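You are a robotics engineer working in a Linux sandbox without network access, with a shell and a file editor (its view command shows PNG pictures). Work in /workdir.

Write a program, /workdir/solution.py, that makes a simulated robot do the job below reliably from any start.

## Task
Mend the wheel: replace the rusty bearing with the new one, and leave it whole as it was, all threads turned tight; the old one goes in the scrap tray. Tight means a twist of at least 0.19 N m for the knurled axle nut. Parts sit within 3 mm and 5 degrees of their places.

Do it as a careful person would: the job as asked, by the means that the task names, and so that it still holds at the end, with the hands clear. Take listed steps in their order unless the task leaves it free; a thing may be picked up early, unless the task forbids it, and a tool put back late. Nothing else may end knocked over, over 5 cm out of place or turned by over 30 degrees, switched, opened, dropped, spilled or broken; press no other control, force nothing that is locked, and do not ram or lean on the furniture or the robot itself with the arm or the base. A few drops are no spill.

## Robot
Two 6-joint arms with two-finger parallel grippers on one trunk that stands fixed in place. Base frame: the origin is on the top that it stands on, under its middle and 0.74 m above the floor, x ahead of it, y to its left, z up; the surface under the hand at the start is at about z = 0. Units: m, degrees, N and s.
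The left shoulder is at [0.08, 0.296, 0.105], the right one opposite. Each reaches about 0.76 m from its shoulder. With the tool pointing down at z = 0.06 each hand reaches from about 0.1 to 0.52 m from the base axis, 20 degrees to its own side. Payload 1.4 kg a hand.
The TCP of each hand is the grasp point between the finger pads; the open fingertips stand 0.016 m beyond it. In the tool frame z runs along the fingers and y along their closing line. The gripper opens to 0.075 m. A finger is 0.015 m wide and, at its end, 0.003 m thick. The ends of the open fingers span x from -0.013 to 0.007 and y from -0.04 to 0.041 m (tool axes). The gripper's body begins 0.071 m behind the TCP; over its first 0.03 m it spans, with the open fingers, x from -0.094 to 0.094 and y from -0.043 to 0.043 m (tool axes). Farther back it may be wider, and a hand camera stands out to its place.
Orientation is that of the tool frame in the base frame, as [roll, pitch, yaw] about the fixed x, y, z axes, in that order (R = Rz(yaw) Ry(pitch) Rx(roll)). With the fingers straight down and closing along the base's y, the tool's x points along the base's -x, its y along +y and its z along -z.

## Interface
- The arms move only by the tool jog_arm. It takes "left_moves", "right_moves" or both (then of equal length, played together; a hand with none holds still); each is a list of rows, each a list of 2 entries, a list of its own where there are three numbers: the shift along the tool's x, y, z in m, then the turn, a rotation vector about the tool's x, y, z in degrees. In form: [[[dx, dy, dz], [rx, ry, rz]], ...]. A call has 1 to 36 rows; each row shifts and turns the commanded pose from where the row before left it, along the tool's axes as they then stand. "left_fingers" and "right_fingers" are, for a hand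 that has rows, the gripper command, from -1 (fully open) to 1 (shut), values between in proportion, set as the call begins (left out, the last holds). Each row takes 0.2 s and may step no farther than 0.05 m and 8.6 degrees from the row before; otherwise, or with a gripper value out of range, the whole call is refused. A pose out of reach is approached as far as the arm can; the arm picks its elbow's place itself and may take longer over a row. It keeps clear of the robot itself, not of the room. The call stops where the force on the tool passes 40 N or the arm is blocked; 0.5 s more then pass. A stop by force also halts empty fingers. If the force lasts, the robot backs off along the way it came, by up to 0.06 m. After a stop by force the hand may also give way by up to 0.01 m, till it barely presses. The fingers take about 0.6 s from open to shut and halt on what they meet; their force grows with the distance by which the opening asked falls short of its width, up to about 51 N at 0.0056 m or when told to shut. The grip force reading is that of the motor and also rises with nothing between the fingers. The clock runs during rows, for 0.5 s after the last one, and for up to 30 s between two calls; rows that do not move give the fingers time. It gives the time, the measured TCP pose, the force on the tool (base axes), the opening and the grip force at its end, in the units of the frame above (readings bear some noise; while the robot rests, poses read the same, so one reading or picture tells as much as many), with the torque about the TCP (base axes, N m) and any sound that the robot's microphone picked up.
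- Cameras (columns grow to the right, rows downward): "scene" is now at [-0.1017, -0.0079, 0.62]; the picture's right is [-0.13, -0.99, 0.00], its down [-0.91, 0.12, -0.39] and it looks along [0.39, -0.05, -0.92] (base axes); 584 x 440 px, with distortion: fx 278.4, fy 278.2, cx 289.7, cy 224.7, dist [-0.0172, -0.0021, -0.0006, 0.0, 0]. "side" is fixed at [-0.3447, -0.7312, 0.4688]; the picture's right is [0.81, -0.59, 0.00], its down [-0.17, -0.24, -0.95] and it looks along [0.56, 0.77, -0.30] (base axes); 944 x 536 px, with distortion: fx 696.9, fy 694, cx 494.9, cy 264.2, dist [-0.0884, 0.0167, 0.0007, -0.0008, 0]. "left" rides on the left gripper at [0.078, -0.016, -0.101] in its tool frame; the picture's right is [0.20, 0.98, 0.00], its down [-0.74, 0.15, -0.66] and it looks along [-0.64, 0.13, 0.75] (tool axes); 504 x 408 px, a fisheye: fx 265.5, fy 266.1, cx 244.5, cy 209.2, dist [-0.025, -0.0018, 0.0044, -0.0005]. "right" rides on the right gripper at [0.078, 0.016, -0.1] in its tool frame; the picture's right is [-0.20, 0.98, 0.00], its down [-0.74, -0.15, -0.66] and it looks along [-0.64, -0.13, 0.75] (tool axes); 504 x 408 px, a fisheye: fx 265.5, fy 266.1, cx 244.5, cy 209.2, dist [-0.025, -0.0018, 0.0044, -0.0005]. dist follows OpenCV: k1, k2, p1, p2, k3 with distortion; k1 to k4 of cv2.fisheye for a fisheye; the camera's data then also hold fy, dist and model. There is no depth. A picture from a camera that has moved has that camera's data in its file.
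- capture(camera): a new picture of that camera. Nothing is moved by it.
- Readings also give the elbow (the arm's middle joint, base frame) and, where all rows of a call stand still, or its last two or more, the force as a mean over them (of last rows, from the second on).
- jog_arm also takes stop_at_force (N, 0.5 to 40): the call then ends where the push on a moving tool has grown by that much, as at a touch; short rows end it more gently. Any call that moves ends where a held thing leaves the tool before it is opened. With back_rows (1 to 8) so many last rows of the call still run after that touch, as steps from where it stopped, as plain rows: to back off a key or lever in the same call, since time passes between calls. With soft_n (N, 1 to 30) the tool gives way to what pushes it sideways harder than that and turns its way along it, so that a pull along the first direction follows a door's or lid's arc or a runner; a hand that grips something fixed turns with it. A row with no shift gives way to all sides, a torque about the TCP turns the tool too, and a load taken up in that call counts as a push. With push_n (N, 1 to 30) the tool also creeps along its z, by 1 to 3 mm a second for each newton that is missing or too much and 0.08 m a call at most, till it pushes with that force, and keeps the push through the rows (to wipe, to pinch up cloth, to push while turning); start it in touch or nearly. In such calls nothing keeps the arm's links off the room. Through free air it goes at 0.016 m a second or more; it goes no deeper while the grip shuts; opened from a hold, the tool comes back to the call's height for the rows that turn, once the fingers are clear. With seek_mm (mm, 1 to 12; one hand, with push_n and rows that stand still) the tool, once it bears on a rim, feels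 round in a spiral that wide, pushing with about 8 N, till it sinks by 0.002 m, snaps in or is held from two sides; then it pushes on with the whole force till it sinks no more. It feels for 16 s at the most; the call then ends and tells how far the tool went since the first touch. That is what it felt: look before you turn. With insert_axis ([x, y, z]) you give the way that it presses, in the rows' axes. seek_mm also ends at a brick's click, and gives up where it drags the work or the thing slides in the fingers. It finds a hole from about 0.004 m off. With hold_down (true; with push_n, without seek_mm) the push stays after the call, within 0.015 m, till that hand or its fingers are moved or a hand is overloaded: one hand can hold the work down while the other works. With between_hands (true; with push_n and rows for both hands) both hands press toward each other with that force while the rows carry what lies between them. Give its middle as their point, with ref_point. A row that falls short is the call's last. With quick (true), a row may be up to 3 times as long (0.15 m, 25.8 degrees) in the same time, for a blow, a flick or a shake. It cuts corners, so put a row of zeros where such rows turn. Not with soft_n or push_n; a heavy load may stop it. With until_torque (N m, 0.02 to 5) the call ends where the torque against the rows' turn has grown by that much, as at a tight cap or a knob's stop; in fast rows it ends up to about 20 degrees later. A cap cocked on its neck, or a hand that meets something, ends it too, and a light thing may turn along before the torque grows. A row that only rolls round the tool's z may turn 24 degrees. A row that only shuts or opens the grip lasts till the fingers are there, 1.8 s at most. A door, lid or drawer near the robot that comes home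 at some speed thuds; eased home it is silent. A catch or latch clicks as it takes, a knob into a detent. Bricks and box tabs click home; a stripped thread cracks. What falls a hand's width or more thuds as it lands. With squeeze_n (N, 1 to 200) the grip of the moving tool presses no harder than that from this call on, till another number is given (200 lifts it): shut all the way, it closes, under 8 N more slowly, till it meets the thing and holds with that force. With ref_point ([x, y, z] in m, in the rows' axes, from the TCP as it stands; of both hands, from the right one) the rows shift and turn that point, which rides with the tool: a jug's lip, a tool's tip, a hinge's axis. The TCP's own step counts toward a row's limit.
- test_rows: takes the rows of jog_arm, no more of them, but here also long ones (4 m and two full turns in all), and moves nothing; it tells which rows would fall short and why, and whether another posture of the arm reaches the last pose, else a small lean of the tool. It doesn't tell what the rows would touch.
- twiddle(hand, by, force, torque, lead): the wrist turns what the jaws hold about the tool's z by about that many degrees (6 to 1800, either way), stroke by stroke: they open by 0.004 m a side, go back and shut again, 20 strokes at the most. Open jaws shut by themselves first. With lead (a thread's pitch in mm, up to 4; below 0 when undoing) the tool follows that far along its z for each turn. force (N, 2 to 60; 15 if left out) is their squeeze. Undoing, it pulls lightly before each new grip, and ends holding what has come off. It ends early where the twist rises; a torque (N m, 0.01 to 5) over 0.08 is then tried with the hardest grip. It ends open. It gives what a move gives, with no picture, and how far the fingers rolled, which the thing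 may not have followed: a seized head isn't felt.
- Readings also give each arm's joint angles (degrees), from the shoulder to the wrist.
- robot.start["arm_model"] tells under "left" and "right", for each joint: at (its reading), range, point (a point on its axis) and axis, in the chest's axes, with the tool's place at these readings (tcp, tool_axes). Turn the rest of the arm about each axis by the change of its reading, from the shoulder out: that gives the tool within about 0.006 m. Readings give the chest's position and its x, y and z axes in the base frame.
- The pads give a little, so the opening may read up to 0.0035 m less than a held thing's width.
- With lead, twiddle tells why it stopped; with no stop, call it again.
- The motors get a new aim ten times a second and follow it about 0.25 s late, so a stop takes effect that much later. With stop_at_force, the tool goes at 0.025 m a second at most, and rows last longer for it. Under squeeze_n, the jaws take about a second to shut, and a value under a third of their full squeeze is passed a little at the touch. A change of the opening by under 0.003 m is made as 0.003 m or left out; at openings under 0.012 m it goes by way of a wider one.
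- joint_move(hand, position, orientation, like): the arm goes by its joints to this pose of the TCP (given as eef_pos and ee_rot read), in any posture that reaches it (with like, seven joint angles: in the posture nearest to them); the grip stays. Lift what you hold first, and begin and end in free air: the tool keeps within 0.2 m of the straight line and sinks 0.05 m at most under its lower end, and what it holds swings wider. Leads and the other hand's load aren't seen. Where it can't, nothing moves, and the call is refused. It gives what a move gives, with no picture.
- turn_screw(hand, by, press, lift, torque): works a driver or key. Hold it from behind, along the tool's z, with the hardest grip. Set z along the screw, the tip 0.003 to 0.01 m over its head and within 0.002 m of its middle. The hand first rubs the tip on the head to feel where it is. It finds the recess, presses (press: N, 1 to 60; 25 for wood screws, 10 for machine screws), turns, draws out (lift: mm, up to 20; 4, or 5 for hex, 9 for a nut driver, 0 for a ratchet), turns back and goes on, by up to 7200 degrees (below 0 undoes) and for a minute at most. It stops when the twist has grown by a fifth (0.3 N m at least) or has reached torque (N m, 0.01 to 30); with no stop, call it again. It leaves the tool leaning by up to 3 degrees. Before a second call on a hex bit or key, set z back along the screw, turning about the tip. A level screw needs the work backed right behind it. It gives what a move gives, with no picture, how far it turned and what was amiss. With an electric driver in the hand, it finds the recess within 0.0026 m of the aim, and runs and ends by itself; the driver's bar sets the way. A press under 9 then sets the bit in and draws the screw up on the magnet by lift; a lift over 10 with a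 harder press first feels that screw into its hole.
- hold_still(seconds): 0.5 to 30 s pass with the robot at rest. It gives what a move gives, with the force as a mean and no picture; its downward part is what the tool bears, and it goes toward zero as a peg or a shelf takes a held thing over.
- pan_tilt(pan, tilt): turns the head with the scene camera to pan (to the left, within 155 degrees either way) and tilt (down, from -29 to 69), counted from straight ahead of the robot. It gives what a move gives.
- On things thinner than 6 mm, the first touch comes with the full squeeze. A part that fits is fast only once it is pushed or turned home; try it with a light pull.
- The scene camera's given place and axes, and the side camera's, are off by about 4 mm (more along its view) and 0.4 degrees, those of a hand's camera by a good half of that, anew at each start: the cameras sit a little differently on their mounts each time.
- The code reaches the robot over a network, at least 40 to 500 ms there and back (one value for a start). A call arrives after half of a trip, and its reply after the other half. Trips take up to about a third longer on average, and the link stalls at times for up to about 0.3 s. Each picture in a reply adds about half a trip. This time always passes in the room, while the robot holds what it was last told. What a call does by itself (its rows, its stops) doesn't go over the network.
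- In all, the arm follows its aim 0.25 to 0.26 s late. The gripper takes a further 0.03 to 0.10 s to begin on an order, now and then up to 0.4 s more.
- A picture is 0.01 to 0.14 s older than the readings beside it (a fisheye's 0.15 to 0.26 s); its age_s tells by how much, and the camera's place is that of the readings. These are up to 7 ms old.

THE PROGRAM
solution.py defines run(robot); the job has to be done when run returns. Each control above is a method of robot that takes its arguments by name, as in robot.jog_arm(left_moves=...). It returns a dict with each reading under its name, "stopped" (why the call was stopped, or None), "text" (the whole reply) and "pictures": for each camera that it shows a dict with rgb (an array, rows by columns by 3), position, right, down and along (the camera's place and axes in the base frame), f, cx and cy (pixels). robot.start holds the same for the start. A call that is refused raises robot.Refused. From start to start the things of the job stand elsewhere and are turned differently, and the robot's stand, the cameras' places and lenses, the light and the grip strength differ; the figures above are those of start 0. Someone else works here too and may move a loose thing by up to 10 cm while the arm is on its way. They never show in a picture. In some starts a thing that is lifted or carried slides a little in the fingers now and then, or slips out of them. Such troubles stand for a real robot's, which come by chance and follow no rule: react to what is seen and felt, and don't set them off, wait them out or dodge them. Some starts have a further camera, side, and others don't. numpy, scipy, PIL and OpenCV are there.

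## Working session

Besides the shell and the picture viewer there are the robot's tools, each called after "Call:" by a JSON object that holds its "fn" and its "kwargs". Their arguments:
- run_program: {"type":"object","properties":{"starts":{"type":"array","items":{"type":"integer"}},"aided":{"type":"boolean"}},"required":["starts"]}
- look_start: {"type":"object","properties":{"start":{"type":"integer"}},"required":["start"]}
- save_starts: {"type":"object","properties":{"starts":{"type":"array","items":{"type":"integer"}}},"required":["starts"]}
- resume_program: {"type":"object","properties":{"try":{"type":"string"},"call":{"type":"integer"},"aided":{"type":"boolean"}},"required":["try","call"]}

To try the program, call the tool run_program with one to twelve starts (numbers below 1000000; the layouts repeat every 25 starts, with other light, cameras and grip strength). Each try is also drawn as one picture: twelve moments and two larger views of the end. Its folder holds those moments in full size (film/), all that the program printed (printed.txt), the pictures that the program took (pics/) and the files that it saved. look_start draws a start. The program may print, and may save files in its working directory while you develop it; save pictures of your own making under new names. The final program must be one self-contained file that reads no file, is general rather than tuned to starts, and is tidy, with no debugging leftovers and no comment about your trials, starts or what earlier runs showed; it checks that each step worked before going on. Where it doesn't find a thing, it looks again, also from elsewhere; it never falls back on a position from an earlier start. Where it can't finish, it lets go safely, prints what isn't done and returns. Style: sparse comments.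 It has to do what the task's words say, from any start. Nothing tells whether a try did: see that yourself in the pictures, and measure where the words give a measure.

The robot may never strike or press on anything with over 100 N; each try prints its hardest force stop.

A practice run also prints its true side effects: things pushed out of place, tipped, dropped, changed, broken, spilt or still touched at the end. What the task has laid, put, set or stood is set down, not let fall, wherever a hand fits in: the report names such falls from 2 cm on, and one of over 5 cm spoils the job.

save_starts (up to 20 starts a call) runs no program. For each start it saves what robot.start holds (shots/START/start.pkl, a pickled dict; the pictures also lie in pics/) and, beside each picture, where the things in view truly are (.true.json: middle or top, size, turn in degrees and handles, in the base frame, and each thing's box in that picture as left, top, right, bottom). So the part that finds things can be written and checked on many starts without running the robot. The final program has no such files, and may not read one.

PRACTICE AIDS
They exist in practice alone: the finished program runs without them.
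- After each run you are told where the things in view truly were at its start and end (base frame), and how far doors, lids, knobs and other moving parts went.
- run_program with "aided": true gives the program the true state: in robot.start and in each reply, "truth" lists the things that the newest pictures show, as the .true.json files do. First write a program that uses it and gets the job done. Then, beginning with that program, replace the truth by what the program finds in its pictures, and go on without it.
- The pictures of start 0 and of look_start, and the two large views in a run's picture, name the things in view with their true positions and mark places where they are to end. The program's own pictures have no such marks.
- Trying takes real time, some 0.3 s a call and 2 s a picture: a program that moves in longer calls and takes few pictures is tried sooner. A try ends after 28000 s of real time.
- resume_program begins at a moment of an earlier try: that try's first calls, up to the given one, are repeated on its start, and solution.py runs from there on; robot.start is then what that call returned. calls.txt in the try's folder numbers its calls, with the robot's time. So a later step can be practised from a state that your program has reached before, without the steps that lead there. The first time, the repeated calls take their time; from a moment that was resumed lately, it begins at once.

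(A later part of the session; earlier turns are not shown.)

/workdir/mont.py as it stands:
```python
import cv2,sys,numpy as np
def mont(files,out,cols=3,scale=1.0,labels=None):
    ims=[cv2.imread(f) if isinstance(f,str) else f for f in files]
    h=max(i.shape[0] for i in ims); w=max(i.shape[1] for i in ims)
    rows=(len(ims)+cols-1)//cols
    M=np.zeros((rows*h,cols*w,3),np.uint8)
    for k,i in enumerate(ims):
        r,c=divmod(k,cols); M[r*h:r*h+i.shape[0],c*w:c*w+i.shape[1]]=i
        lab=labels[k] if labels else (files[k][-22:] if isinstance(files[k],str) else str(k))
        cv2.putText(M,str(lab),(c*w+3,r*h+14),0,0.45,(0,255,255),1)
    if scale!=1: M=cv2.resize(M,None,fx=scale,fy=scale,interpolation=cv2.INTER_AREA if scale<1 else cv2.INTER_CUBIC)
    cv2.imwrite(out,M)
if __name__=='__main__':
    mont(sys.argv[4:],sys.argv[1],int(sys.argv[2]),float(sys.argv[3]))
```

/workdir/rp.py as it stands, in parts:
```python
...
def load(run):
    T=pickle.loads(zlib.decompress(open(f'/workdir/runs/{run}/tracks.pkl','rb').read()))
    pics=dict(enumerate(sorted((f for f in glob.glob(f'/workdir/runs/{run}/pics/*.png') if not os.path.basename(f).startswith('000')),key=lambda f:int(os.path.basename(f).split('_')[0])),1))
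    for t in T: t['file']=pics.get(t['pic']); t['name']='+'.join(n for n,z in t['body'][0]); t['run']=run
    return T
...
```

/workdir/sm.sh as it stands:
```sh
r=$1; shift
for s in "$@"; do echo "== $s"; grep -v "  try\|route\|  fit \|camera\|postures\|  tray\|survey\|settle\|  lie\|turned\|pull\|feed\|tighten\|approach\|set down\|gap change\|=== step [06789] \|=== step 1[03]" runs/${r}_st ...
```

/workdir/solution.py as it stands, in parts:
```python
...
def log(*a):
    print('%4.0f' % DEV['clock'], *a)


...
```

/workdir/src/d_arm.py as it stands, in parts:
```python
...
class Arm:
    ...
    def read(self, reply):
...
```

```bash
cd /workdir; grep -h DROP runs/054_*/log.txt | cut -c1-170; N=900 W=150 sh sm.sh 054 132 | sed -n '/DROP nut/,$p' | head -70
```

```text
 608 DROP outer bearing from [184.5  60.5 161.3] to [(array([165.,  50.,  42.]), 0), (array([198.,  68.,  98.]), 138)] axle 0.05 pic 118
 747 DROP collar from [304.6 453.1  86.5] to [(array([319., 431.,   5.]), 0)] axle 0.05 pic 151
 845 DROP nut from [285.3 223.8 174.1] to [(array([285., 209.,   8.]), 0)] axle 0.05 pic 172
1137 DROP cap from [252.2 189.4 183.9] to [(array([251., 191.,   9.]), 0)] axle 0.05 pic 207
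 664 DROP outer bearing from [320.4 373.8 139.1] to [(array([165.,   0.,  42.]), 0), (array([314., 386.,   8.]), 0)] axle 0.0 pic 125
 805 DROP collar from [159.5   2.  160.4] to [(array([165.,   0., 113.]), 0)] axle 0.0 pic 154
 840 DROP nut from [227.1  75.9 175.4] to [(array([233.,  80.,   8.]), 0)] axle 0.0 pic 160
1298 DROP cap from [327.2 398.  129.5] to [(array([294., 424.,   9.]), 0)] axle 0.0 pic 233
 795 DROP outer bearing from [266.1 152.8 177.7] to [(array([165.,  50.,  42.]), 0), (array([263., 159.,   8.]), 0)] axle 0.05 pic 132
 920 DROP collar from [177.8  54.6 161.9] to [(array([200.,  76.,  86.]), 145)] axle 0.05 pic 159
1085 DROP nut from [284.2 265.8 178.5] to [(array([274., 271.,   8.]), 0)] axle 0.05 pic 193
1660 DROP cap from [292.7 332.  186.5] to [(array([284., 351.,   9.]), 0)] axle 0.05 pic 255
 655 DROP outer bearing from [169.4  99.8 158.1] to [(array([165., 100.,  42.]), 0), (array([165., 100., 100.]), 0)] axle 0.1 pic 127
 689 DROP collar from [248.9 182.8 179.3] to [(array([242., 190.,   5.]), 0)] axle 0.1 pic 133
 811 DROP nut from [235.7 165.  179.2] to [(array([223., 147.,  13.]), 29)] axle 0.1 pic 162
 683 DROP outer bearing from [276.2 232.9 189.8] to [(array([165.,  50.,  42.]), 0), (array([271., 247.,   8.]), 0)] axle 0.05 pic 128
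 827 DROP collar from [325.4 403.6 108.1] to [(array([299., 414.,  14.]), 50)] axle 0.05 pic 158
 866 DROP outer bearing from [174.5 -46.7 157.9] to [(array([165., -50.,  42.]), 0), (array([344., 337.,  21.]), 90)] axle -0.05 pic 128
 679 DROP outer bearing from [191.4  79.  161.7] to [(array([165.,  50.,  42.]), 0), (array([197.,  75., 103.]), 18)] axle 0.06 pic 122
 832 DROP collar from [307.7 423.6 111.3] to [(array([295., 438.,   5.]), 0)] axle 0.06 pic 158
 943 DROP nut from [238.7 127.7 162.9] to [(array([243., 128.,   8.]), 0)] axle 0.06 pic 179
1350 DROP cap from [279.4 387.7  87.1] to [(array([286., 395.,   9.]), 0)] axle 0.06 pic 232
 627 DROP outer bearing from [265.9 393.7 140.2] to [(array([165., 100.,  42.]), 0), (array([244., 392.,   8.]), 0)] axle 0.1 pic 123
 727 DROP collar from [205.7 133.3 167.1] to [(array([194., 120.,  90.]), 112)] axle 0.1 pic 146
 811 DROP nut from [235.7 165.  179.2] to [(array([223., 147.,  13.]), 29)] axle 0.1 pic 162
nut: test drop
 821   examine [170. 100.  90.] 2 TRUE [223 147   5] t29 y-48
 828   sweep [235.7 165.    0. ] True
 828    glimpse 0.71 [235.2 143.4   9.7]
 839   examine [235.2 143.4   9.7] 2 TRUE [223 147   5] t29 y-48
 846   sweep [265.3 221.1   0. ] True
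 846    glimpse 0.84 [228.8 146.1   8.2]
 858   examine [228.8 146.1   8.2] 2 TRUE [223 147   5] t29 y-48
 865   sweep [170. 100.   0.] True
 865    glimpse 0.57 [ 288.7 -110.    23.5]
 878   examine [ 288.7 -110.    23.5] 2 TRUE [223 147   5] t29 y-48
 878   sweep [159.8 103.9   0. ] False
 897   sweep [265.3 378.7   0. ] True
 897   sweep [ 3.  87.4  0. ] False
 900   sweep [508.  127.9   0. ] True
 905   sweep [ 277.8 -127.8    0. ] True
 905    glimpse 0.51 [ 228.5 -265.1   18. ]
 922   examine [ 228.5 -265.1   18. ] 2 TRUE [223 147   5] t29 y-48
 941   sweep [159.8 495.9   0. ] True
 944   sweep [508.  471.9   0. ] True
 949   sweep [  3.  512.4   0. ] True
 959   sweep [ -64.3 -163.7    0. ] True
 967   sweep [277.8 727.6   0. ] True
 971   sweep [-64.3 763.5   0. ] True
 986   examine [170. 100.  90.] 2 TRUE [223 147   5] t29 y-48
 990   sweep [235.7 165.    0. ] True
 992   sweep [277.8 127.6   0. ] True
 995   sweep [170. 100.   0.] True
 999   sweep [ 159.8 -104.1    0. ] True
 999    glimpse 0.49 [ 301.2 -110.6   12.4]
1006   sweep [-64.3 163.5   0. ] True
1008   sweep [  3.  -87.6   0. ] True
1008    glimpse 0.49 [ 257.6 -107.3   11.1]
1017   !! the right forearm leant on something, up to 20 N gap 74.9
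1017   sweep [ 265.3 -221.3    0. ] True
1017    glimpse 0.54 [ 286.1 -148.9   36.8]
1028   examine [ 286.1 -148.9   36.8] 2 TRUE [223 147   5] t29 y-48
1039   sweep [ 508.  -128.1    0. ] True
1046   sweep [ 265.3 -378.9    0. ] True
1046    glimpse 0.67 [ 252.2 -250.9   11.2]
1056   examine [ 252.2 -250.9   11.2] 2 TRUE [223 147   5] t29 y-48
1070   sweep [ 159.8 -496.1    0. ] True
1072   !! the right forearm leant on something, up to 15 N stopped in row 7 (right hand): the arm was blocked (forearm on something outside); the comm
nut: stopped in row 7 (right hand): the arm was blocked (forearm on something outside); the commanded pose is now the measured one
1079   !! the right forearm leant on something, up to 8 N gap 74.9
1083   examine [170. 100.  90.] 2 TRUE [223 147   5] t29 y-48
1086   sweep [235.7 165.    0. ] True
1089   sweep [277.8 127.6   0. ] True
1092   sweep [170. 100.   0.] True
1096   sweep [ 159.8 -104.1    0. ] True
1096    glimpse 0.54 [ 291.  -243.4    9.7]
1106   examine [ 291.  -243.4    9.7] 2 TRUE [223 147   5] t29 y-48
1117   chose tilt -19 yaw -30 aside 0 room 11 passing 39 grade 11
1126   grip nut gap 0.0 41.9 TRUE [223 147   5] t29 y-48
1134   sweep [ 276.2 -199.8    0. ] True
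1134    glimpse 0.54 [ 286.8 -146.6   35.1]
1144   examine [ 286.8 -146.6   35.1] 2 TRUE [223 147   5] t29 y-48
1155   sweep [ 265.3 -221.3    0. ] True
1155    glimpse 0.58 [ 203.6 -232.1   14. ]
1164   examine [ 203.6 -232.1   14. ] 2 TRUE [223 147   5] t29 y-48
1177   sweep [ 159.8 -104.1    0. ] True
1177    glimpse 0.52 [ 286.5 -109.6   20.2]
1188   examine [ 286.5 -109.6   20.2] 2 TRUE [223 147   5] t29 y-48
1202   sweep [ 265.3 -378.9    0. ] True
1202    glimpse 0.64 [ 287.6 -183.5   19.4]
1214   examine [ 287.6 -183.5   19.4] 2 TRUE [223 147   5] t29 y-48
1226   sweep [ 508.  -128.1    0. ] True
1235   sweep [  3.  -87.6   0. ] True
1235    glimpse 0.51 [ 249.2 -103.4    6.4]
```

View /workdir/runs/054_start132/film.png

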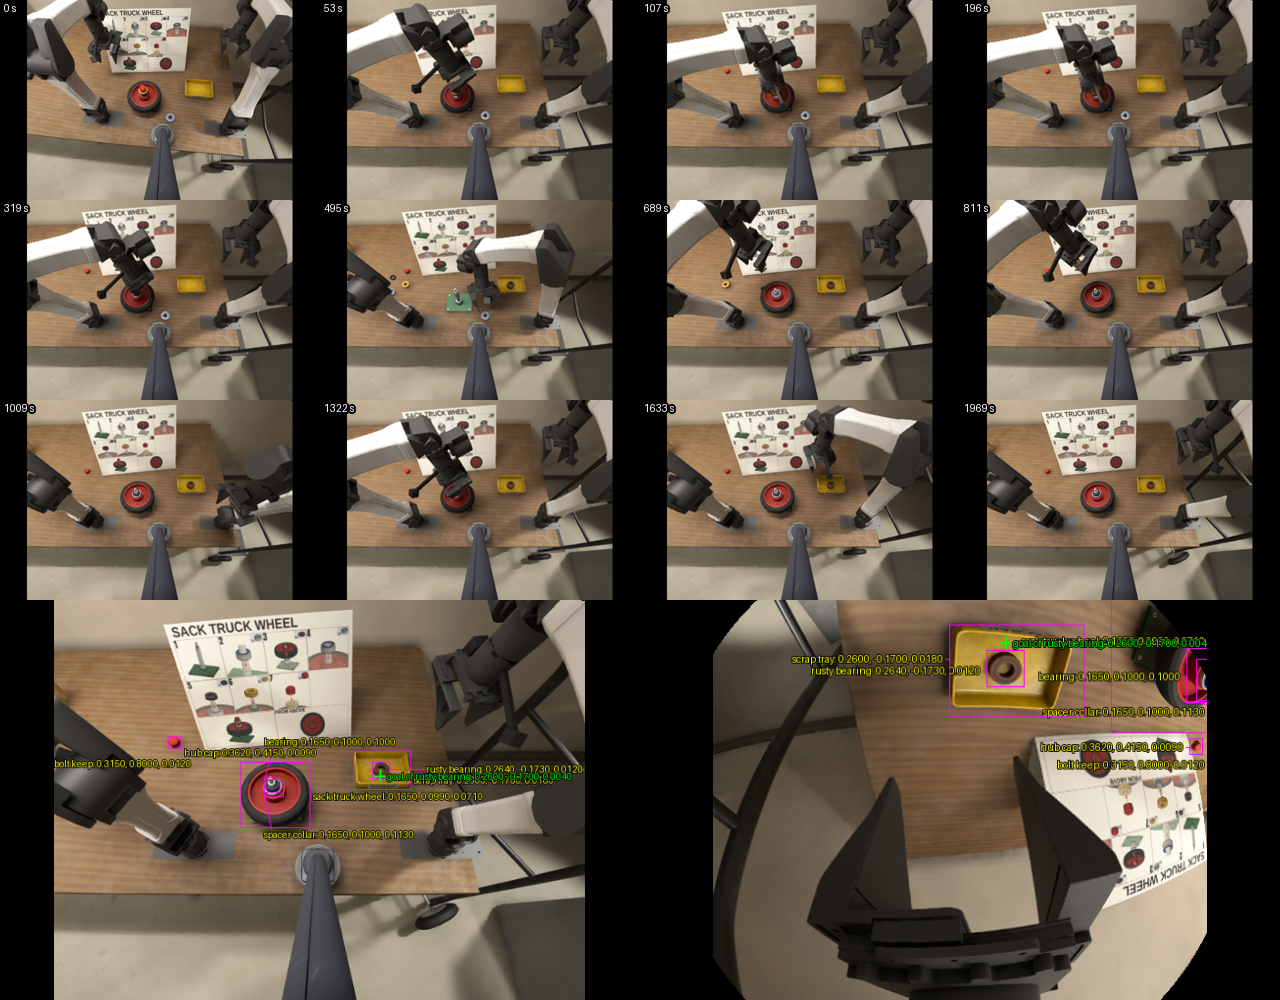

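```bash
cd /workdir && sed -n '/^1008   sweep/,/^1017   sweep/p' runs/054_start132/log.txt | cut -c1-140 | head -30; sed -n '/^ 839   examine/,/^ 846/p;/^ 858   examine/,/^ 865/p' runs/054_start132/log.txt | cut -c1-140 | head -30; echo; N=900 W=130 sh sm.sh 054 135 | sed -n '/DROP collar/,$p' | head -40
```

```text
1008   sweep [  3.  -87.6   0. ] True
1008    glimpse 0.49 [ 257.6 -107.3   11.1]
1008 route right [ 237.7 -231.8  167.4] vias 0 room 66
1017   !! the right forearm leant on something, up to 20 N gap 74.9
1017   sweep [ 265.3 -221.3    0. ] True
 839   examine [235.2 143.4   9.7] 2 TRUE [223 147   5] t29 y-48
 839    lie 0.64 0.00 score 0.32 lean 30 to -0 [231.9 142.7   8.8] [0. 0. 0.]
 839    lie 0.54 0.00 score 0.27 lean 147 to 174 [234.1 140.9   9. ] [0. 0. 0.]
 839    lie 0.53 0.00 score 0.27 lean 108 to 144 [233.  143.4  11.8] [0. 0. 0.]
 839    lie 0.49 0.00 score 0.25 lean 63 to -33 [230.2 145.9  11.4] [0. 0. 0.]
 839    lie 0.48 0.00 score 0.24 lean 102 to 141 [231.8 146.9  17. ] [0. 0. 0.]
 839    lie 0.45 0.00 score 0.23 lean 36 to -28 [231.2 144.9   8.9] [0. 0. 0.]
 839 route left [237.7 231.6 167.4] vias 0 room 28
 846   sweep [265.3 221.1   0. ] True
 858   examine [228.8 146.1   8.2] 2 TRUE [223 147   5] t29 y-48
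 858    lie 0.84 0.00 score 0.42 lean 28 to 3 [235.3 136.3   1. ] [0. 0. 0.]
 858    lie 0.84 0.00 score 0.42 lean 28 to 2 [235.5 136.    0.5] [0. 0. 0.]
 858    lie 0.66 0.00 score 0.33 lean 105 to 143 [236.1 136.6   3.1] [0. 0. 0.]
 858    lie 0.60 0.00 score 0.30 lean 148 to 175 [234.9 139.1   6.8] [0. 0. 0.]
 858    lie 0.58 0.00 score 0.29 lean 147 to 173 [234.7 139.5   7.1] [0. 0. 0.]
 858    lie 0.58 0.00 score 0.29 lean 70 to -34 [231.8 142.5   7.9] [0. 0. 0.]
 858    lie 0.57 0.00 score 0.28 lean 16 to 39 [228.2 146.2   9.1] [0. 0. 0.]
 858    lie 0.55 0.00 score 0.28 lean 38 to -31 [232.3 142.5   5.5] [0. 0. 0.]
 858 route left [155.8 125.9 167.4] vias 0 room 25
 865   fit axle q=0.66 [-0.2 -0.5 -0.3] [1.  0.3] pic 181

 827 DROP collar from [325.4 403.6 108.1] to [(array([299., 414.,  14.]), 50)] axle 0.05 pic 158
collar: test drop
 836   sweep [325.4 403.6   0. ] True
 838   sweep [265.5 378.6   0. ] True
 838    glimpse 0.43 [358.9 140.4  11.4]
 844   sweep [160.  495.8   0. ] True
 844    glimpse 0.62 [303.6 723.6   9.3]
 855   examine [303.6 723.6   9.3] 2 TRUE [299 414   9] t50 y-5
 874   sweep [265.5 221.    0. ] True
 878   sweep [508.2 471.8   0. ] True
 878    glimpse 0.54 [420.  714.   18.1]
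 891   examine [420.  714.   18.1] 2 TRUE [299 414   9] t50 y-5
 909   sweep [278.  727.5   0. ] True
 909    glimpse 0.59 [294.3 736.5   8.6]
 922   examine [294.3 736.5   8.6] 2 TRUE [299 414   9] t50 y-5
 938   chose tilt 35 yaw 20 aside 0 room 224 passing 50 grade 11
collar: the left hand cannot get to the collar
 956   sweep [304.5 804.3   0. ] False
 960   sweep [278.  127.5   0. ] True
 965   sweep [-64.1 163.4   0. ] True
 965    glimpse 0.44 [-131.1  404.     6.8]
 971   sweep [166.  48.   0.] True
 978   sweep [ 160.  -104.2    0. ] True
 978    glimpse 0.89 [ 217.2 -198.7   16.6]
 987   examine [ 217.2 -198.7   16.6] 2 TRUE [299 414   9] t50 y-5
collar: the right hand cannot get to the collar
1008   sweep [ 227.7 -196.7   -0. ] True
1008    glimpse 0.54 [  69.8 -204.7    3.4]
1019   examine [  69.8 -204.7    3.4] 2 TRUE [299 414   9] t50 y-5
1030   sweep [ 278.  -127.9    0. ] True
1030    glimpse 0.58 [168.9 -77.6  20.9]
1040   examine [168.9 -77.6  20.9] 2 TRUE [299 414   9] t50 y-5
1050   sweep [166.  48.   0.] True
1050    glimpse 0.76 [ 383.4 -155.3   14.3]
1061   examine [ 383.4 -155.3   14.3] 2 TRUE [299 414   9] t50 y-5
1068   sweep [ -64.1 -163.8    0. ] True
1068    glimpse 0.52 [  30.7 -195.9    7. ]
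1080   examine [  30.7 -195.9    7. ] 2 TRUE [299 414   9] t50 y-5
1094   sweep [160.  103.8   0. ] True
1094   sweep [ 3.2 87.3  0. ] False
```

```bash
cd /workdir && N=2900 W=130 sh sm.sh 054 138 | sed -n '/DROP outer/,$p' | grep -v "sweep\|glimpse" | head -60; N=900 W=130 sh sm.sh 054 144 | sed -n '/DROP collar/,$p' | grep -v "sweep\|glimpse" | head -30;  N=900 W=130 sh sm.sh 054 130 | sed -n '/DROP nut/,/DROP cap/p' | grep -v "sweep\|glimpse" | head -40
```

```text
 866 DROP outer bearing from [174.5 -46.7 157.9] to [(array([165., -50.,  42.]), 0), (array([344., 337.,  21.]), 90)] axle -0.05 p
outer bearing: test drop
 874   on axle outer bearing q=0.01 [-0.5 -0.9 92.4] seat 92.0 lean 0.1
 874   on axle outer bearing q=0.02 [ -1.1  -3.2 101.4] seat 92.0 lean 0.2
 874   on axle outer bearing q=0.01 [ -0.8  -0.7 112.2] seat 92.0 lean 0.1
 874   on axle outer bearing q=0.01 [  0.4  -2.5 129.7] seat 92.0 lean 0.3
 884   examine [162. -50.  90.] 2 TRUE [165 -50  34] t0 y29
 905   examine [304.  -65.4  12.5] 2 TRUE [165 -50  34] t0 y29
 926   examine [-60.2 -93.9  16.4] 2 TRUE [165 -50  34] t0 y29
 944   examine [ 503.9 -376.9   19.8] 0 TRUE [165 -50  34] t0 y29
 977   examine [357.2 397.2  14.2] 2 TRUE [349 390  12] t90 y-95
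 986   chose tilt -35 yaw -120 aside 0 room 18 passing 50 grade 11
1001   grip outer bearing gap 15.6 55.6 TRUE [349 391  12] t90 y-100
1035   examine [252.8 529.9   0. ] 2 TRUE [251 525  13] t90 y50
1053   examine [373.3 661.    0.4] 2 TRUE [251 525  13] t90 y50
1067   chose tilt 23 yaw 40 aside 0 room 135 passing 53 grade 11
1083   chose tilt 23 yaw 30 aside 0 room 138 passing 53 grade 11
1106   examine [355.5 730.6  17.7] 2 TRUE [251 525  13] t90 y50
1132   examine [336.4 724.2  14.6] 2 TRUE [251 525  13] t90 y50
1158   examine [376.  680.1  15.9] 2 TRUE [251 525  13] t90 y50
1184   examine [266.  648.4   8.3] 2 TRUE [251 525  13] t90 y50
1196   chose tilt 15 yaw 30 aside 0 room 159 passing 58 grade 11
1218   examine [370.1 666.3  10.5] 2 TRUE [251 525  13] t90 y50
1244   examine [372.1 665.7   7.3] 2 TRUE [251 525  13] t90 y50
1269   examine [271.2 653.4   5.1] 2 TRUE [251 525  13] t90 y50
1282   chose tilt 15 yaw 10 aside 0 room 158 passing 57 grade 11
1305   examine [347.4 728.5   8.8] 2 TRUE [251 525  13] t90 y50
1333   examine [248.3 734.9  18.7] 2 TRUE [251 525  13] t90 y50
1359   examine [267.1 648.4   8.4] 2 TRUE [251 525  13] t90 y50
1372   chose tilt 15 yaw 30 aside 0 room 155 passing 56 grade 11
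1394   examine [340.7 723.   12.3] 2 TRUE [251 525  13] t90 y50
1421   examine [339.8 730.3   9.6] 2 TRUE [251 525  13] t90 y50
1449   examine [267.  648.9   7.1] 2 TRUE [251 525  13] t90 y50
1480   examine [227.9 764.4  26.6] 2 TRUE [251 525  13] t90 y50
1492   chose tilt 35 yaw 20 aside 0 room 218 passing 56 grade 11
1514   examine [259.8 854.2  20.5] 2 TRUE [251 525  13] t90 y50
1540   examine [370.9 667.4   8.1] 2 TRUE [251 525  13] t90 y50
1570   examine [265.8 649.9   5.6] 2 TRUE [251 525  13] t90 y50
1584   chose tilt 15 yaw 30 aside 0 room 160 passing 56 grade 11
1607   examine [252.3 737.9  13.6] 2 TRUE [251 525  13] t90 y50
1635   examine [257.8 727.8  12.6] 2 TRUE [251 525  13] t90 y50
1663   examine [266.2 649.8   5.4] 2 TRUE [251 525  13] t90 y50
1677   chose tilt 15 yaw 30 aside 0 room 159 passing 53 grade 11
1699   examine [374.7 666.3   7.1] 2 TRUE [251 525  13] t90 y50
1725   examine [370.5 667.2  14.4] 2 TRUE [251 525  13] t90 y50
1751   examine [260.4 717.5  15.7] 2 TRUE [251 525  13] t90 y50
1775   examine [367.3 679.   19.6] 2 TRUE [251 525  13] t90 y50
1798   examine [260.6 539.   10.2] 2 TRUE [251 525  13] t90 y50
outer bearing: the left hand cannot get to the outer bearing
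1815   examine [590.7 356.1  10. ] 0 TRUE [165 -50  34] t0 y29
1828   examine [ 81.6 223.5  24.8] 1 TRUE [165 -50  34] t0 y29
1855   examine [  4.2 113.4  13.2] 2 TRUE [165 -50  34] t0 y29
1874   examine [346.3  71.7   8.2] 2 TRUE [165 -50  34] t0 y29
1895   examine [-62.8  24.6  19.3] 2 TRUE [165 -50  34] t0 y29
1921   examine [330.1  27.2  14.4] 2 TRUE [165 -50  34] t0 y29
1928   examine [ 204.  -627.8   12.1] 0 TRUE [165 -50  34] t0 y29
1956   examine [250.3 547.8   6.5] 2 TRUE [251 525  13] t90 y50
1964   chose tilt -35 yaw 90 aside 0 room 25 passing 49 grade 11
1983   chose tilt -35 yaw 90 aside 0 room 29 passing 52 grade 11
2002   chose tilt -35 yaw 90 aside 0 room 28 passing 52 grade 11
 727 DROP collar from [205.7 133.3 167.1] to [(array([194., 120.,  90.]), 112)] axle 0.1 pic 146
collar: test drop
 732   on axle collar q=0.11 [ -1.4   0.7 106.8] seat 108.0 lean 0.3
 732   on axle collar q=0.25 [  3.    2.9 115.1] seat 108.0 lean 0.4
 732   on axle collar q=0.14 [ -2.3   2.6 109.3] seat 108.0 lean 0.3
 732   on axle collar q=0.05 [ -2.3   0.9 126.3] seat 108.0 lean 0.3
 740   examine [166. 102.  90.] 2 TRUE [194 120  85] t112 y-36
 756   chose tilt 21 yaw 50 aside 8 room -4 passing 53 grade 5
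 766   grip collar gap 0.0 45.5 TRUE [198 109  85] t112 y-56
 775   on axle collar q=0.16 [ -1.6   1.  106.7] seat 108.0 lean 0.6
 775   on axle collar q=0.11 [ -3.4  -1.4 115.3] seat 108.0 lean 0.7
 775   on axle collar q=0.20 [ -1.9   2.5 109.6] seat 108.0 lean 0.6
 775   on axle collar q=0.04 [ -2.3   0.6 126.7] seat 108.0 lean 0.8
 783   examine [166. 102.  90.] 2 TRUE [197 113  85] t111 y-46
 799   chose tilt 21 yaw 40 aside 0 room -4 passing 50 grade 5
 811   grip collar gap 0.0 45.4 TRUE [197 112  85] t111 y-48
 819   on axle collar q=0.25 [  3.8  -0.3 108.8] seat 108.0 lean 0.6
 819   on axle collar q=0.14 [  2.7   1.4 116.4] seat 108.0 lean 0.4
 819   on axle collar q=0.22 [  3.3   0.8 111.5] seat 108.0 lean 0.4
 819   on axle collar q=0.09 [ -1.8   2.6 125.7] seat 108.0 lean 0.7
 827   examine [166. 102.  90.] 2 TRUE [196 116  85] t111 y-41
 843   chose tilt 15 yaw -30 aside 0 room -4 passing 18 grade 5
 857   grip collar gap 0.0 40.3 TRUE [192 123  85] t109 y-30
 864   on axle collar q=0.21 [ -1.3   0.7 107.4] seat 108.0 lean 0.2
 864   on axle collar q=0.17 [ -2.4  -2.2 116.1] seat 108.0 lean 0.3
 864   on axle collar q=0.17 [ -2.1  -2.5 112.7] seat 108.0 lean 0.3
 864   on axle collar q=0.08 [ -2.4   1.3 125.1] seat 108.0 lean 0.1
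 872   examine [166. 102.  90.] 2 TRUE [195 118  85] t109 y-41
 889   chose tilt 21 yaw 40 aside 0 room -4 passing 51 grade 5
 901   grip collar gap 0.0 39.6 TRUE [197 111  85] t109 y-52
1085 DROP nut from [284.2 265.8 178.5] to [(array([274., 271.,   8.]), 0)] axle 0.05 pic 193
nut: test drop
1100   examine [290.8 265.2   8.1] 2 TRUE [274 271   0] t0 y-21
1107   chose tilt -15 yaw -90 aside 54 room 17 passing 49 grade 9
1123   dragged TRUE [271 270   0] t0 y-25 [-1.5, -1.0, 2.3]
1132   chose tilt 15 yaw 10 aside 0 room 19 passing 26 grade 13
1140   chose tilt -15 yaw -90 aside 54 room 18 passing 50 grade 9
1156   dragged TRUE [271 271   0] t0 y-23 [-2.5, -0.3, 2.5]
1164   chose tilt 15 yaw 10 aside 0 room 21 passing 24 grade 13
1172   chose tilt -15 yaw -90 aside 54 room 19 passing 51 grade 9
1188   dragged TRUE [271 271   0] t0 y-27 [-0.9, -1.4, 1.2]
1196   chose tilt 15 yaw 10 aside 0 room 19 passing 22 grade 13
1204   chose tilt -15 yaw -90 aside 54 room 20 passing 52 grade 9
1220   dragged TRUE [271 272   0] t0 y-27 [-1.0, 0.0, 3.8]
1228   chose tilt 15 yaw 10 aside 0 room 17 passing 21 grade 13
1236   chose tilt -15 yaw -90 aside 54 room 20 passing 51 grade 9
1252   dragged TRUE [270 272   0] t0 y-27 [-0.3, -1.1, 2.6]
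1261   chose tilt 15 yaw 10 aside 0 room 18 passing 21 grade 13
nut: the nut could not be picked up
1273   chose tilt -15 yaw -90 aside 54 room 20 passing 52 grade 9
1289   dragged TRUE [268 274   0] t0 y-22 [-0.6, -1.1, 2.1]
1298   chose tilt 15 yaw 20 aside 0 room 18 passing 29 grade 13
1306   chose tilt 15 yaw 0 aside 0 room 4 passing 36 grade 9
1317   grip nut gap 38.1 55.1 TRUE [268 274   0] t0 y-22
1341   on thread [ 11.4   3.1 133.2] TRUE [165  50 128] t0 y-56
1360   grip nut gap 38.9 55.1 TRUE [165  50 127] t0 y161
1377   grip nut gap 38.9 54.8 TRUE [165  50 126] t0 y10
1394   grip nut gap 38.9 55.4 TRUE [165  50 126] t0 y-141
1410   grip nut gap 38.9 54.4 TRUE [165  50 125] t0 y67
1426   grip nut gap 38.9 55.0 TRUE [165  50 125] t0 y-84
1443   grip nut gap 38.9 54.6 TRUE [165  50 124] t0 y125
1460   grip nut gap 38.9 55.0 TRUE [165  50 123] t0 y-26
1476   grip nut gap 38.6 55.4 TRUE [165  50 123] t0 y-177
1492   grip nut gap 38.6 55.2 TRUE [165  50 122] t0 y32
1509   grip nut gap 38.3 55.1 TRUE [165  50 121] t0 y-121
1525   grip nut gap 38.1 54.7 TRUE [165  50 121] t0 y87
1541   grip nut gap 38.1 54.7 TRUE [165  50 120] t0 y-64
1558   grip nut gap 38.1 54.8 TRUE [165  50 119] t0 y145
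1574   grip nut gap 38.1 55.5 TRUE [165  50 119] t0 y-5
1577   !! stopped in row 7 (left hand): the torque grew by the amount asked; the commanded pose is now the measured one gap 38.1
```

```bash
cd /workdir && python3 - <<'E'
import re,glob
n=0
for f in sorted(glob.glob('runs/0[3-5]*/log.txt')):
    L=open(f).read().split('\n')
    for i,l in enumerate(L):
        if 'slipped out' in l:
            step=[x for x in L[:i] if '=== step' in x][-1:] 
            grip=[x for x in L[:i] if '  grip ' in x][-1:]
            t=[x for x in L[:i] if x[:4].strip().isdigit()][-1]
            last=[x for x in L[:i] if x[:4].strip().isdigit() and '!!' not in x and 'gap change' not in x][-1]
            nxt=[x for x in L[i:i+8] if 'on axle' in x or 'sweep' in x][:1]
            print(f[5:18],l.split(':')[0],'|',step[0][14:16] if step else '','| dt',int(t[:4])-int(grip[0][:4]),'|',last[5:50],'|',nxt[0][5:60] if nxt else '')
E
python3 - <<'E'
import json,glob
seen=set()
for s in (7,12,19,0,13):
    for f in glob.glob(f'/workdir/shots/{s}/pics/*.true.json'):
        for t in json.load(open(f))['things']:
            if t['name'] not in seen or t['name']=='sack truck':
                seen.add(t['name']); print(s,t['name'][:30],t.get('centre'),t.get('size'),t.get('yaw'))
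E
```

```text
031_start17/l outer bearing | 4  | dt 2 |   grip outer bearing gap 39.8 58.4 TRUE [165  |   on axle outer bearing q=0.62 [-0.2  0.5 92.5] seat 92
031_start29/l nut | 2  | dt 18 | route left [352.2 436.6  79.1] vias 1 room 20 | 
031_start44/l rusty bearing | 7  | dt 3 |   grip rusty bearing gap 40.0 59.2 TRUE [165  |   on axle rusty bearing q=0.94 [ 3.2 -1.6 36.4] seat 34
031_start47/l collar | 3  | dt 3 |   grip collar gap 30.7 57.0 TRUE [165 100 108 |   on axle collar q=0.76 [  0.5  -0.5 107.8] seat 108.0 
032_start13/l nut | 2  | dt 17 | route left [281.7 380.5  80.1] vias 0 room 11 | 
032_start7/lo cap | 1  | dt 6 | route left [273.1 399.5  82.9] vias 1 room 13 | 
033_start13/l wheel | 5  | dt 3 |   grip wheel gap 52.4 56.0 TRUE [165 -50  43] |   on axle wheel q=0.88 [ 0.2 -0.4 42.2] seat 43.0 lean 
033_start2/lo rusty bearing | 11 | dt 3 |   grip rusty bearing gap 40.3 49.8 TRUE [165  |   on axle rusty bearing q=0.93 [ 1.6 -0.  35.7] seat 34
043_start43/l the new bearing slipped out | 0  | dt 6 | route right [ 278.4 -296.2  211.3] vias 1 roo | 
043_start43/l new bearing | 0  | dt 7 | route right [164.3  -4.4 179.9] vias 1 room 6 | 
046_start17/l new bearing | 0  | dt 6 | route right [164.4 -54.2 178.3] vias 1 room 7 |   sweep [ -49.6 -153.2    0. ] True
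051_start18/l new bearing | 0  | dt 13 | route right [165.2   0.4 179.9] vias 2 room 7 | 
052_start12/l outer bearing | 4  | dt 4 |   grip outer bearing gap 40.9 58.8 TRUE [165  |   on axle outer bearing q=0.63 [-0.4  0.2 93.1] seat 92
052_start12/l wheel | 5  | dt 2 |   grip wheel gap 53.9 58.9 TRUE [165 100  43] |   on axle wheel q=0.96 [ 0.5  0.3 42.8] seat 43.0 lean 
053_start108/ rusty bearing | 11 | dt 3 |   grip rusty bearing gap 40.1 59.2  |   on axle rusty bearing q=0.97 [ 1.5 -1.1 36.2] seat 34
053_start109/ new bearing | 12 | dt 7 | route right [164.6  55.  183.7] vias 1 room 1 |   sweep [ 189.4 -112.     0. ] True
053_start111/ rusty bearing | 11 | dt 3 |   grip rusty bearing gap 40.2 53.1  |   on axle rusty bearing q=0.96 [ 1.2 -1.7 35.4] seat 34
054_start135/ outer bearing | 15 | dt 3 |   grip outer bearing gap 41.1 57.3 TRUE [271  |   sweep [282.2 232.9   0. ] True
7 bearing [0.09, -0.031, 0.008] [0.042, 0.042, 0.016] -79.0
7 sack truck wheel [0.165, 0.1, 0.071] [0.16, 0.16, 0.056] -90.0
7 spacer collar [0.165, 0.1, 0.113] [0.032, 0.032, 0.01] -90.0
7 knurled axle nut [0.165, 0.1, 0.127] [0.04, 0.04, 0.016] -90.0
7 hub cap [0.165, 0.1, 0.144] [0.03, 0.03, 0.018] -90.0
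7 scrap tray inside None [0.132, 0.092] -90.0
7 scrap tray [0.26, -0.17, 0.018] [0.14, 0.1, 0.036] -90.0
7 leaflet [0.453, 0.123, 0.133] [0.42, 0.193, 0.265] -83.0
0 deadbolt [0.665, -0.01, 0.01] [0.124, 0.03, 0.019] -11.0
13 bolt keep [0.315, 0.65, 0.012] [0.031, 0.142, 0.024] -86.0
13 way bar (green end pushed in:  [0.514, 0.713, 0.108] None None
13 electric cross screwdriver [0.519, 0.713, 0.159] [0.042, 0.042, 0.134] -90.0
13 electric cross screwdriver sha [0.52, 0.713, 0.055] None None
13 door key [0.429, 0.735, 0.042] [0.006, 0.027, 0.073] -90.0
```

```bash
cd /workdir && cat t_pics.py; sed -n '/^1001   grip/,/^1053   examine/p' runs/054_start138/log.txt | cut -c1-140 | head -50; sed -n '/^1798   examine/,/^1815/p' runs/054_start138/log.txt | cut -c1-140 | head -14; ls runs/054_start138/pics | wc -l; ls runs/054_start138/pics | sed -n 290,300p
```

```text
import sys,glob,os,cv2,numpy as np
from mont import mont
def pic(run,n):
    fs=sorted((f for f in glob.glob(f'/workdir/runs/{run}/pics/*.png') if not os.path.basename(f).startswith('000')),key=lambda f:int(os.path.basename(f).split('_')[0]))
    return fs[n-1]
if __name__=='__main__':
    ims=[];labs=[]
    for a in sys.argv[3:]:
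        run,ns=a.split(':')
        for n in ns.split(','): ims.append(cv2.resize(cv2.imread(pic(run,int(n))),(504,408))); labs.append(run[-3:]+' '+n)
    mont(ims,'m.png',int(sys.argv[1]),float(sys.argv[2]),labs)
1001   grip outer bearing gap 15.6 55.6 TRUE [349 391  12] t90 y-100
1005   fit hold q=0.00 [-0. -0. -0.] [0. 0.] pic 156
1005 route left [248.4 524.6  81.3] vias 0 room 17
1005 route left [248.4 524.6  81.3] vias 1 room 36
1014   fit hold q=0.17 [1.2 2.3 0.9] [-0.5 -0.5] pic 157
1020   set down [259.1 540.    6.6] depth 0.004 TRUE [256 531  13] t91 y51
1026 route left [237.1 522.6  98.5] vias 0 room 59
1030 route left [248.3 513.1  98.5] vias 0 room 61
1035   examine [252.8 529.9   0. ] 2 TRUE [251 525  13] t90 y50
1035    lie 0.45 0.16 score 0.30 lean 52 to 152 [254.7 542.5   3.5] [ 2.9 -5.3 -0.5]
1035 route left [233.9 507.3 167.4] vias 0 room 61
1042   sweep [252.8 529.9   0. ] True
1042    glimpse 1.00 [373.3 661.    0.4]
1042 route left [357.4 653.9  98.9] vias 0 room 61
1049 route left [368.5 644.3  98.9] vias 0 room 61
1053   examine [373.3 661.    0.4] 2 TRUE [251 525  13] t90 y50
1798   examine [260.6 539.   10.2] 2 TRUE [251 525  13] t90 y50
1798    lie 0.63 0.55 score 0.56 lean 86 to 143 [261.6 530.6   3.5] [ 4.2 -6.1 -4.3]
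1798    lie 0.56 0.46 score 0.48 lean 87 to 143 [261.8 529.6   5.5] [ 5.6 -6.5 -4.7]
1798    lie 0.48 0.17 score 0.31 lean 48 to 149 [255.8 543.4  -1.5] [ 4.8 -7.5  1.5]
1798 route left [181.3 447.  213.8] vias 0 room 70
1805   approach [261.2 530.9 -12. ] [ 1.3  0.5 -0.5  0.4  3.  -0.8]
outer bearing: the left hand cannot get to the outer bearing
1805 route left [161.2 484.7 213.7] vias 0 room 119
1809 route right [283.6 234.6 176.8] vias 0 room -41
1809 route right [283.6 234.6 176.8] vias 1 room 48
1815   sweep [351.8 397.7  -0. ] True
1376
1320_left.png
1323_left.json
1323_left.png
1324_left.json
1324_left.png
1327_left.json
1327_left.png
1331_left.json
1331_left.png
1334_left.json
1334_left.png
```

```bash
cd /workdir && python3 t_pics.py 3 0.85 054_start138:159,160,162 054_start135:159,160 054_start144:150
```

```text
(no output)
```

View /workdir/m.png

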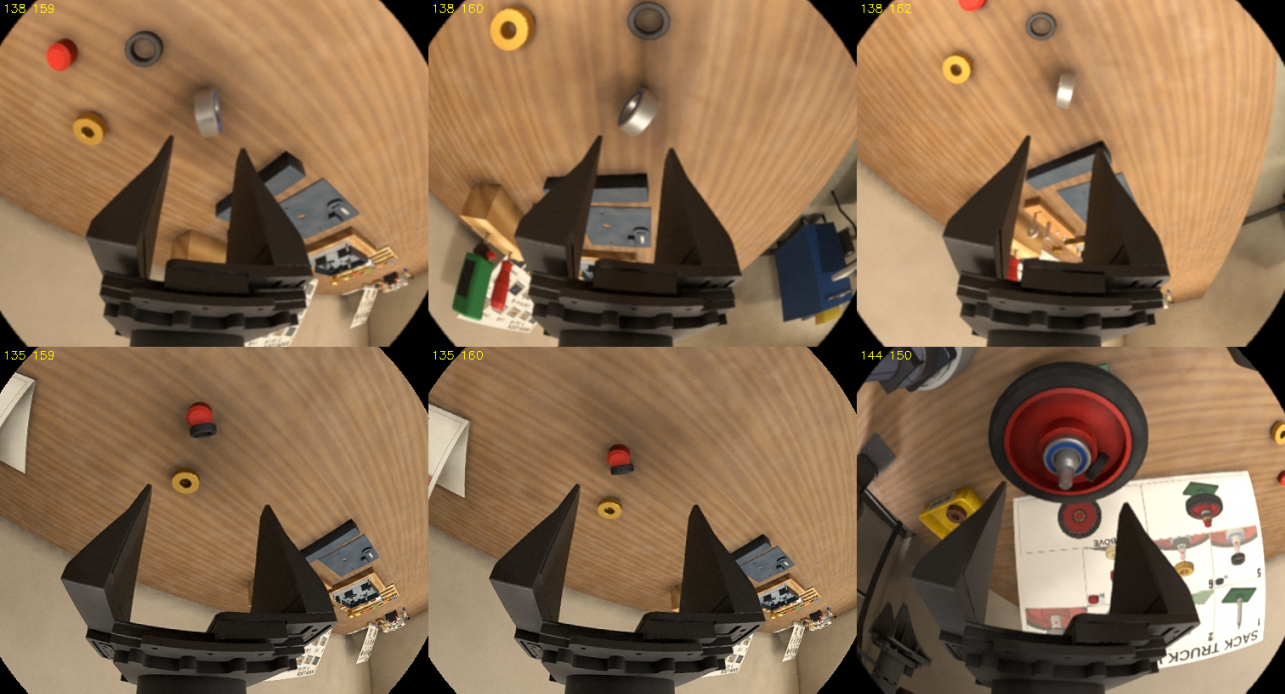

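```bash
cd /workdir && sed -n '/^ 740   examine/,/^ 775   on axle/p' runs/054_start144/log.txt | grep -v "route" | cut -c1-150 | head -40; sed -n '/^ 827   examine/,/^ 864   on axle/p' runs/054_start144/log.txt | grep -v "route\|try" | cut -c1-150 | head -30; grep -c "grip collar gap 0.0" runs/054_start144/log.txt; grep -n "!!" runs/054_start144/log.txt | cut -c1-200 | tail -8
```

```text
 740   examine [166. 102.  90.] 2 TRUE [194 120  85] t112 y-36
 740    lie 0.83 0.32 score 0.50 lean 55 to -106 [143.2  35.8  86.6] [ 2.2 -0.4  0.3]
 740    lie 0.50 0.34 score 0.35 lean 55 to -107 [143.6  34.7  84.8] [ 3.2 -0.3  0.4]
 740    lie 0.48 0.06 score 0.27 lean 69 to -160 [110.6 100.6 116.1] [ 4.3 -2.9  1.6]
 740    lie 0.77 0.52 score 0.55 lean 59 to 3 [236.4 111.8  87. ] [ 2.3  0.9 -0.6]
 740    lie 0.63 0.46 score 0.45 lean 59 to 4 [236.2 111.1  87.1] [ 2.3  0.2 -0.9]
 756   approach [238.1 111.9  79.1] [ 1.3 -0.4  0.3  0.1  2.1  1.3]
 756   try tilt 21 yaw 50 aside 8 room -4 passing 53 grade 5 
 756   chose tilt 21 yaw 50 aside 8 room -4 passing 53 grade 5
 760   fit axle q=0.85 [-2.   4.6 -0.4] [-0.1 -1.1] pic 153
 760   fit collar fallen 1 q=0.40 [-1.6 -0.5 -1.1] [-1.4  4. ] pic 154
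 762   fit axle q=0.70 [-0.1 -0.6  0.4] [-0.4 -0.2] pic 155
 762   fit collar fallen 1 q=0.15 [0.8 3.1 2.4] [0.9 0.1] pic 156
 765   settle [1.8 0.1 1.2] [ 0.1 -0.4  0. ]
 766   grip collar gap 0.0 45.5 TRUE [198 109  85] t112 y-56
 775   fit base q=1.00 [-1.8 -0.1 -0.2] [0.3 0.5] pic 158
 775   on axle collar q=0.16 [ -1.6   1.  106.7] seat 108.0 lean 0.6
 827   examine [166. 102.  90.] 2 TRUE [196 116  85] t111 y-41
 827    lie 0.71 0.65 score 0.61 lean 58 to -101 [150.7  28.5  79.7] [-2.  -0.6 -1.1]
 827    lie 0.51 0.15 score 0.33 lean 74 to -174 [ 86.1 102.6  88.2] [ 0.8  4.4 -0.9]
 827    lie 0.46 0.06 score 0.25 lean 75 to -171 [108.8 110.3 117.1] [ 4.1 -4.4  1.8]
 827    lie 0.75 0.47 score 0.55 lean 53 to -11 [232.3  90.1  90.3] [ 0.9 -1.  -0.4]
 827    lie 0.67 0.49 score 0.52 lean 53 to -7 [236.6  89.6  83.2] [-0.1 -0.2 -1.3]
 827    lie 0.59 0.21 score 0.37 lean 51 to 13 [242.5 117.7  95.5] [ 2.5 -0.3  1.3]
 827    lie 0.57 0.23 score 0.37 lean 47 to 12 [235.4 112.3 100. ] [-2.3 -6.8  3.8]
 827    lie 0.49 0.28 score 0.35 lean 65 to -103 [145.7  48.8 107.6] [ 6.1 -0.2  0.8]
 827    lie 0.46 0.43 score 0.40 lean 48 to -86 [170.5  30.1  96.4] [ 2.2  1.9 -2. ]
 843   approach [150.4  26.7  71.9] [ 1.7 -0.6  0.7 -0.3  2.9  3.1]
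 843   chose tilt 15 yaw -30 aside 0 room -4 passing 18 grade 5
 848   fit axle q=0.71 [-1.7 -3.7  0.8] [0.8 1. ] pic 175
 848   fit collar fallen 1 q=0.38 [ 1.7  0.3 -0.3] [ 0.2 -0.9] pic 176
 850   fit axle q=0.61 [0.4 0.2 0. ] [-0.5  0.2] pic 177
 850   fit collar fallen 1 q=0.19 [ 1.1  1.2 -1.2] [-1.   1.3] pic 178
 853   settle [ 0.5 -4.   1.1] [-0.7 -0.2  0.2]
 854   settle [ 0.1 -3.8  1.2] [-0.7  0.   0. ]
 857   grip collar gap 0.0 40.3 TRUE [192 123  85] t109 y-30
 864   fit base q=1.00 [-0.4  1.1 -0.2] [-0.1  0.2] pic 180
 864   on axle collar q=0.21 [ -1.3   0.7 107.4] seat 108.0 lean 0.2
8
29:  61   !! heard: pop gap 28.7
258: 626   !! heard: thud gap 75.0
808:1388   !! the right forearm leant on something, up to 11 N stopped in row 11 (right hand): the arm was blocked; the commanded pose is now the measured one gap 75.0
810:1390   !! the right forearm leant on something, up to 18 N stopped in row 5 (right hand): the arm was blocked (forearm on something outside); the commanded pose is now the measured one gap 75.0
1037:1739   !! the right forearm leant on something, up to 11 N gap 75.0
1251:1969   !! the right forearm leant on something, up to 23 N gap 75.0
1296:2055   !! the right forearm leant on something, up to 11 N gap 75.0
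```

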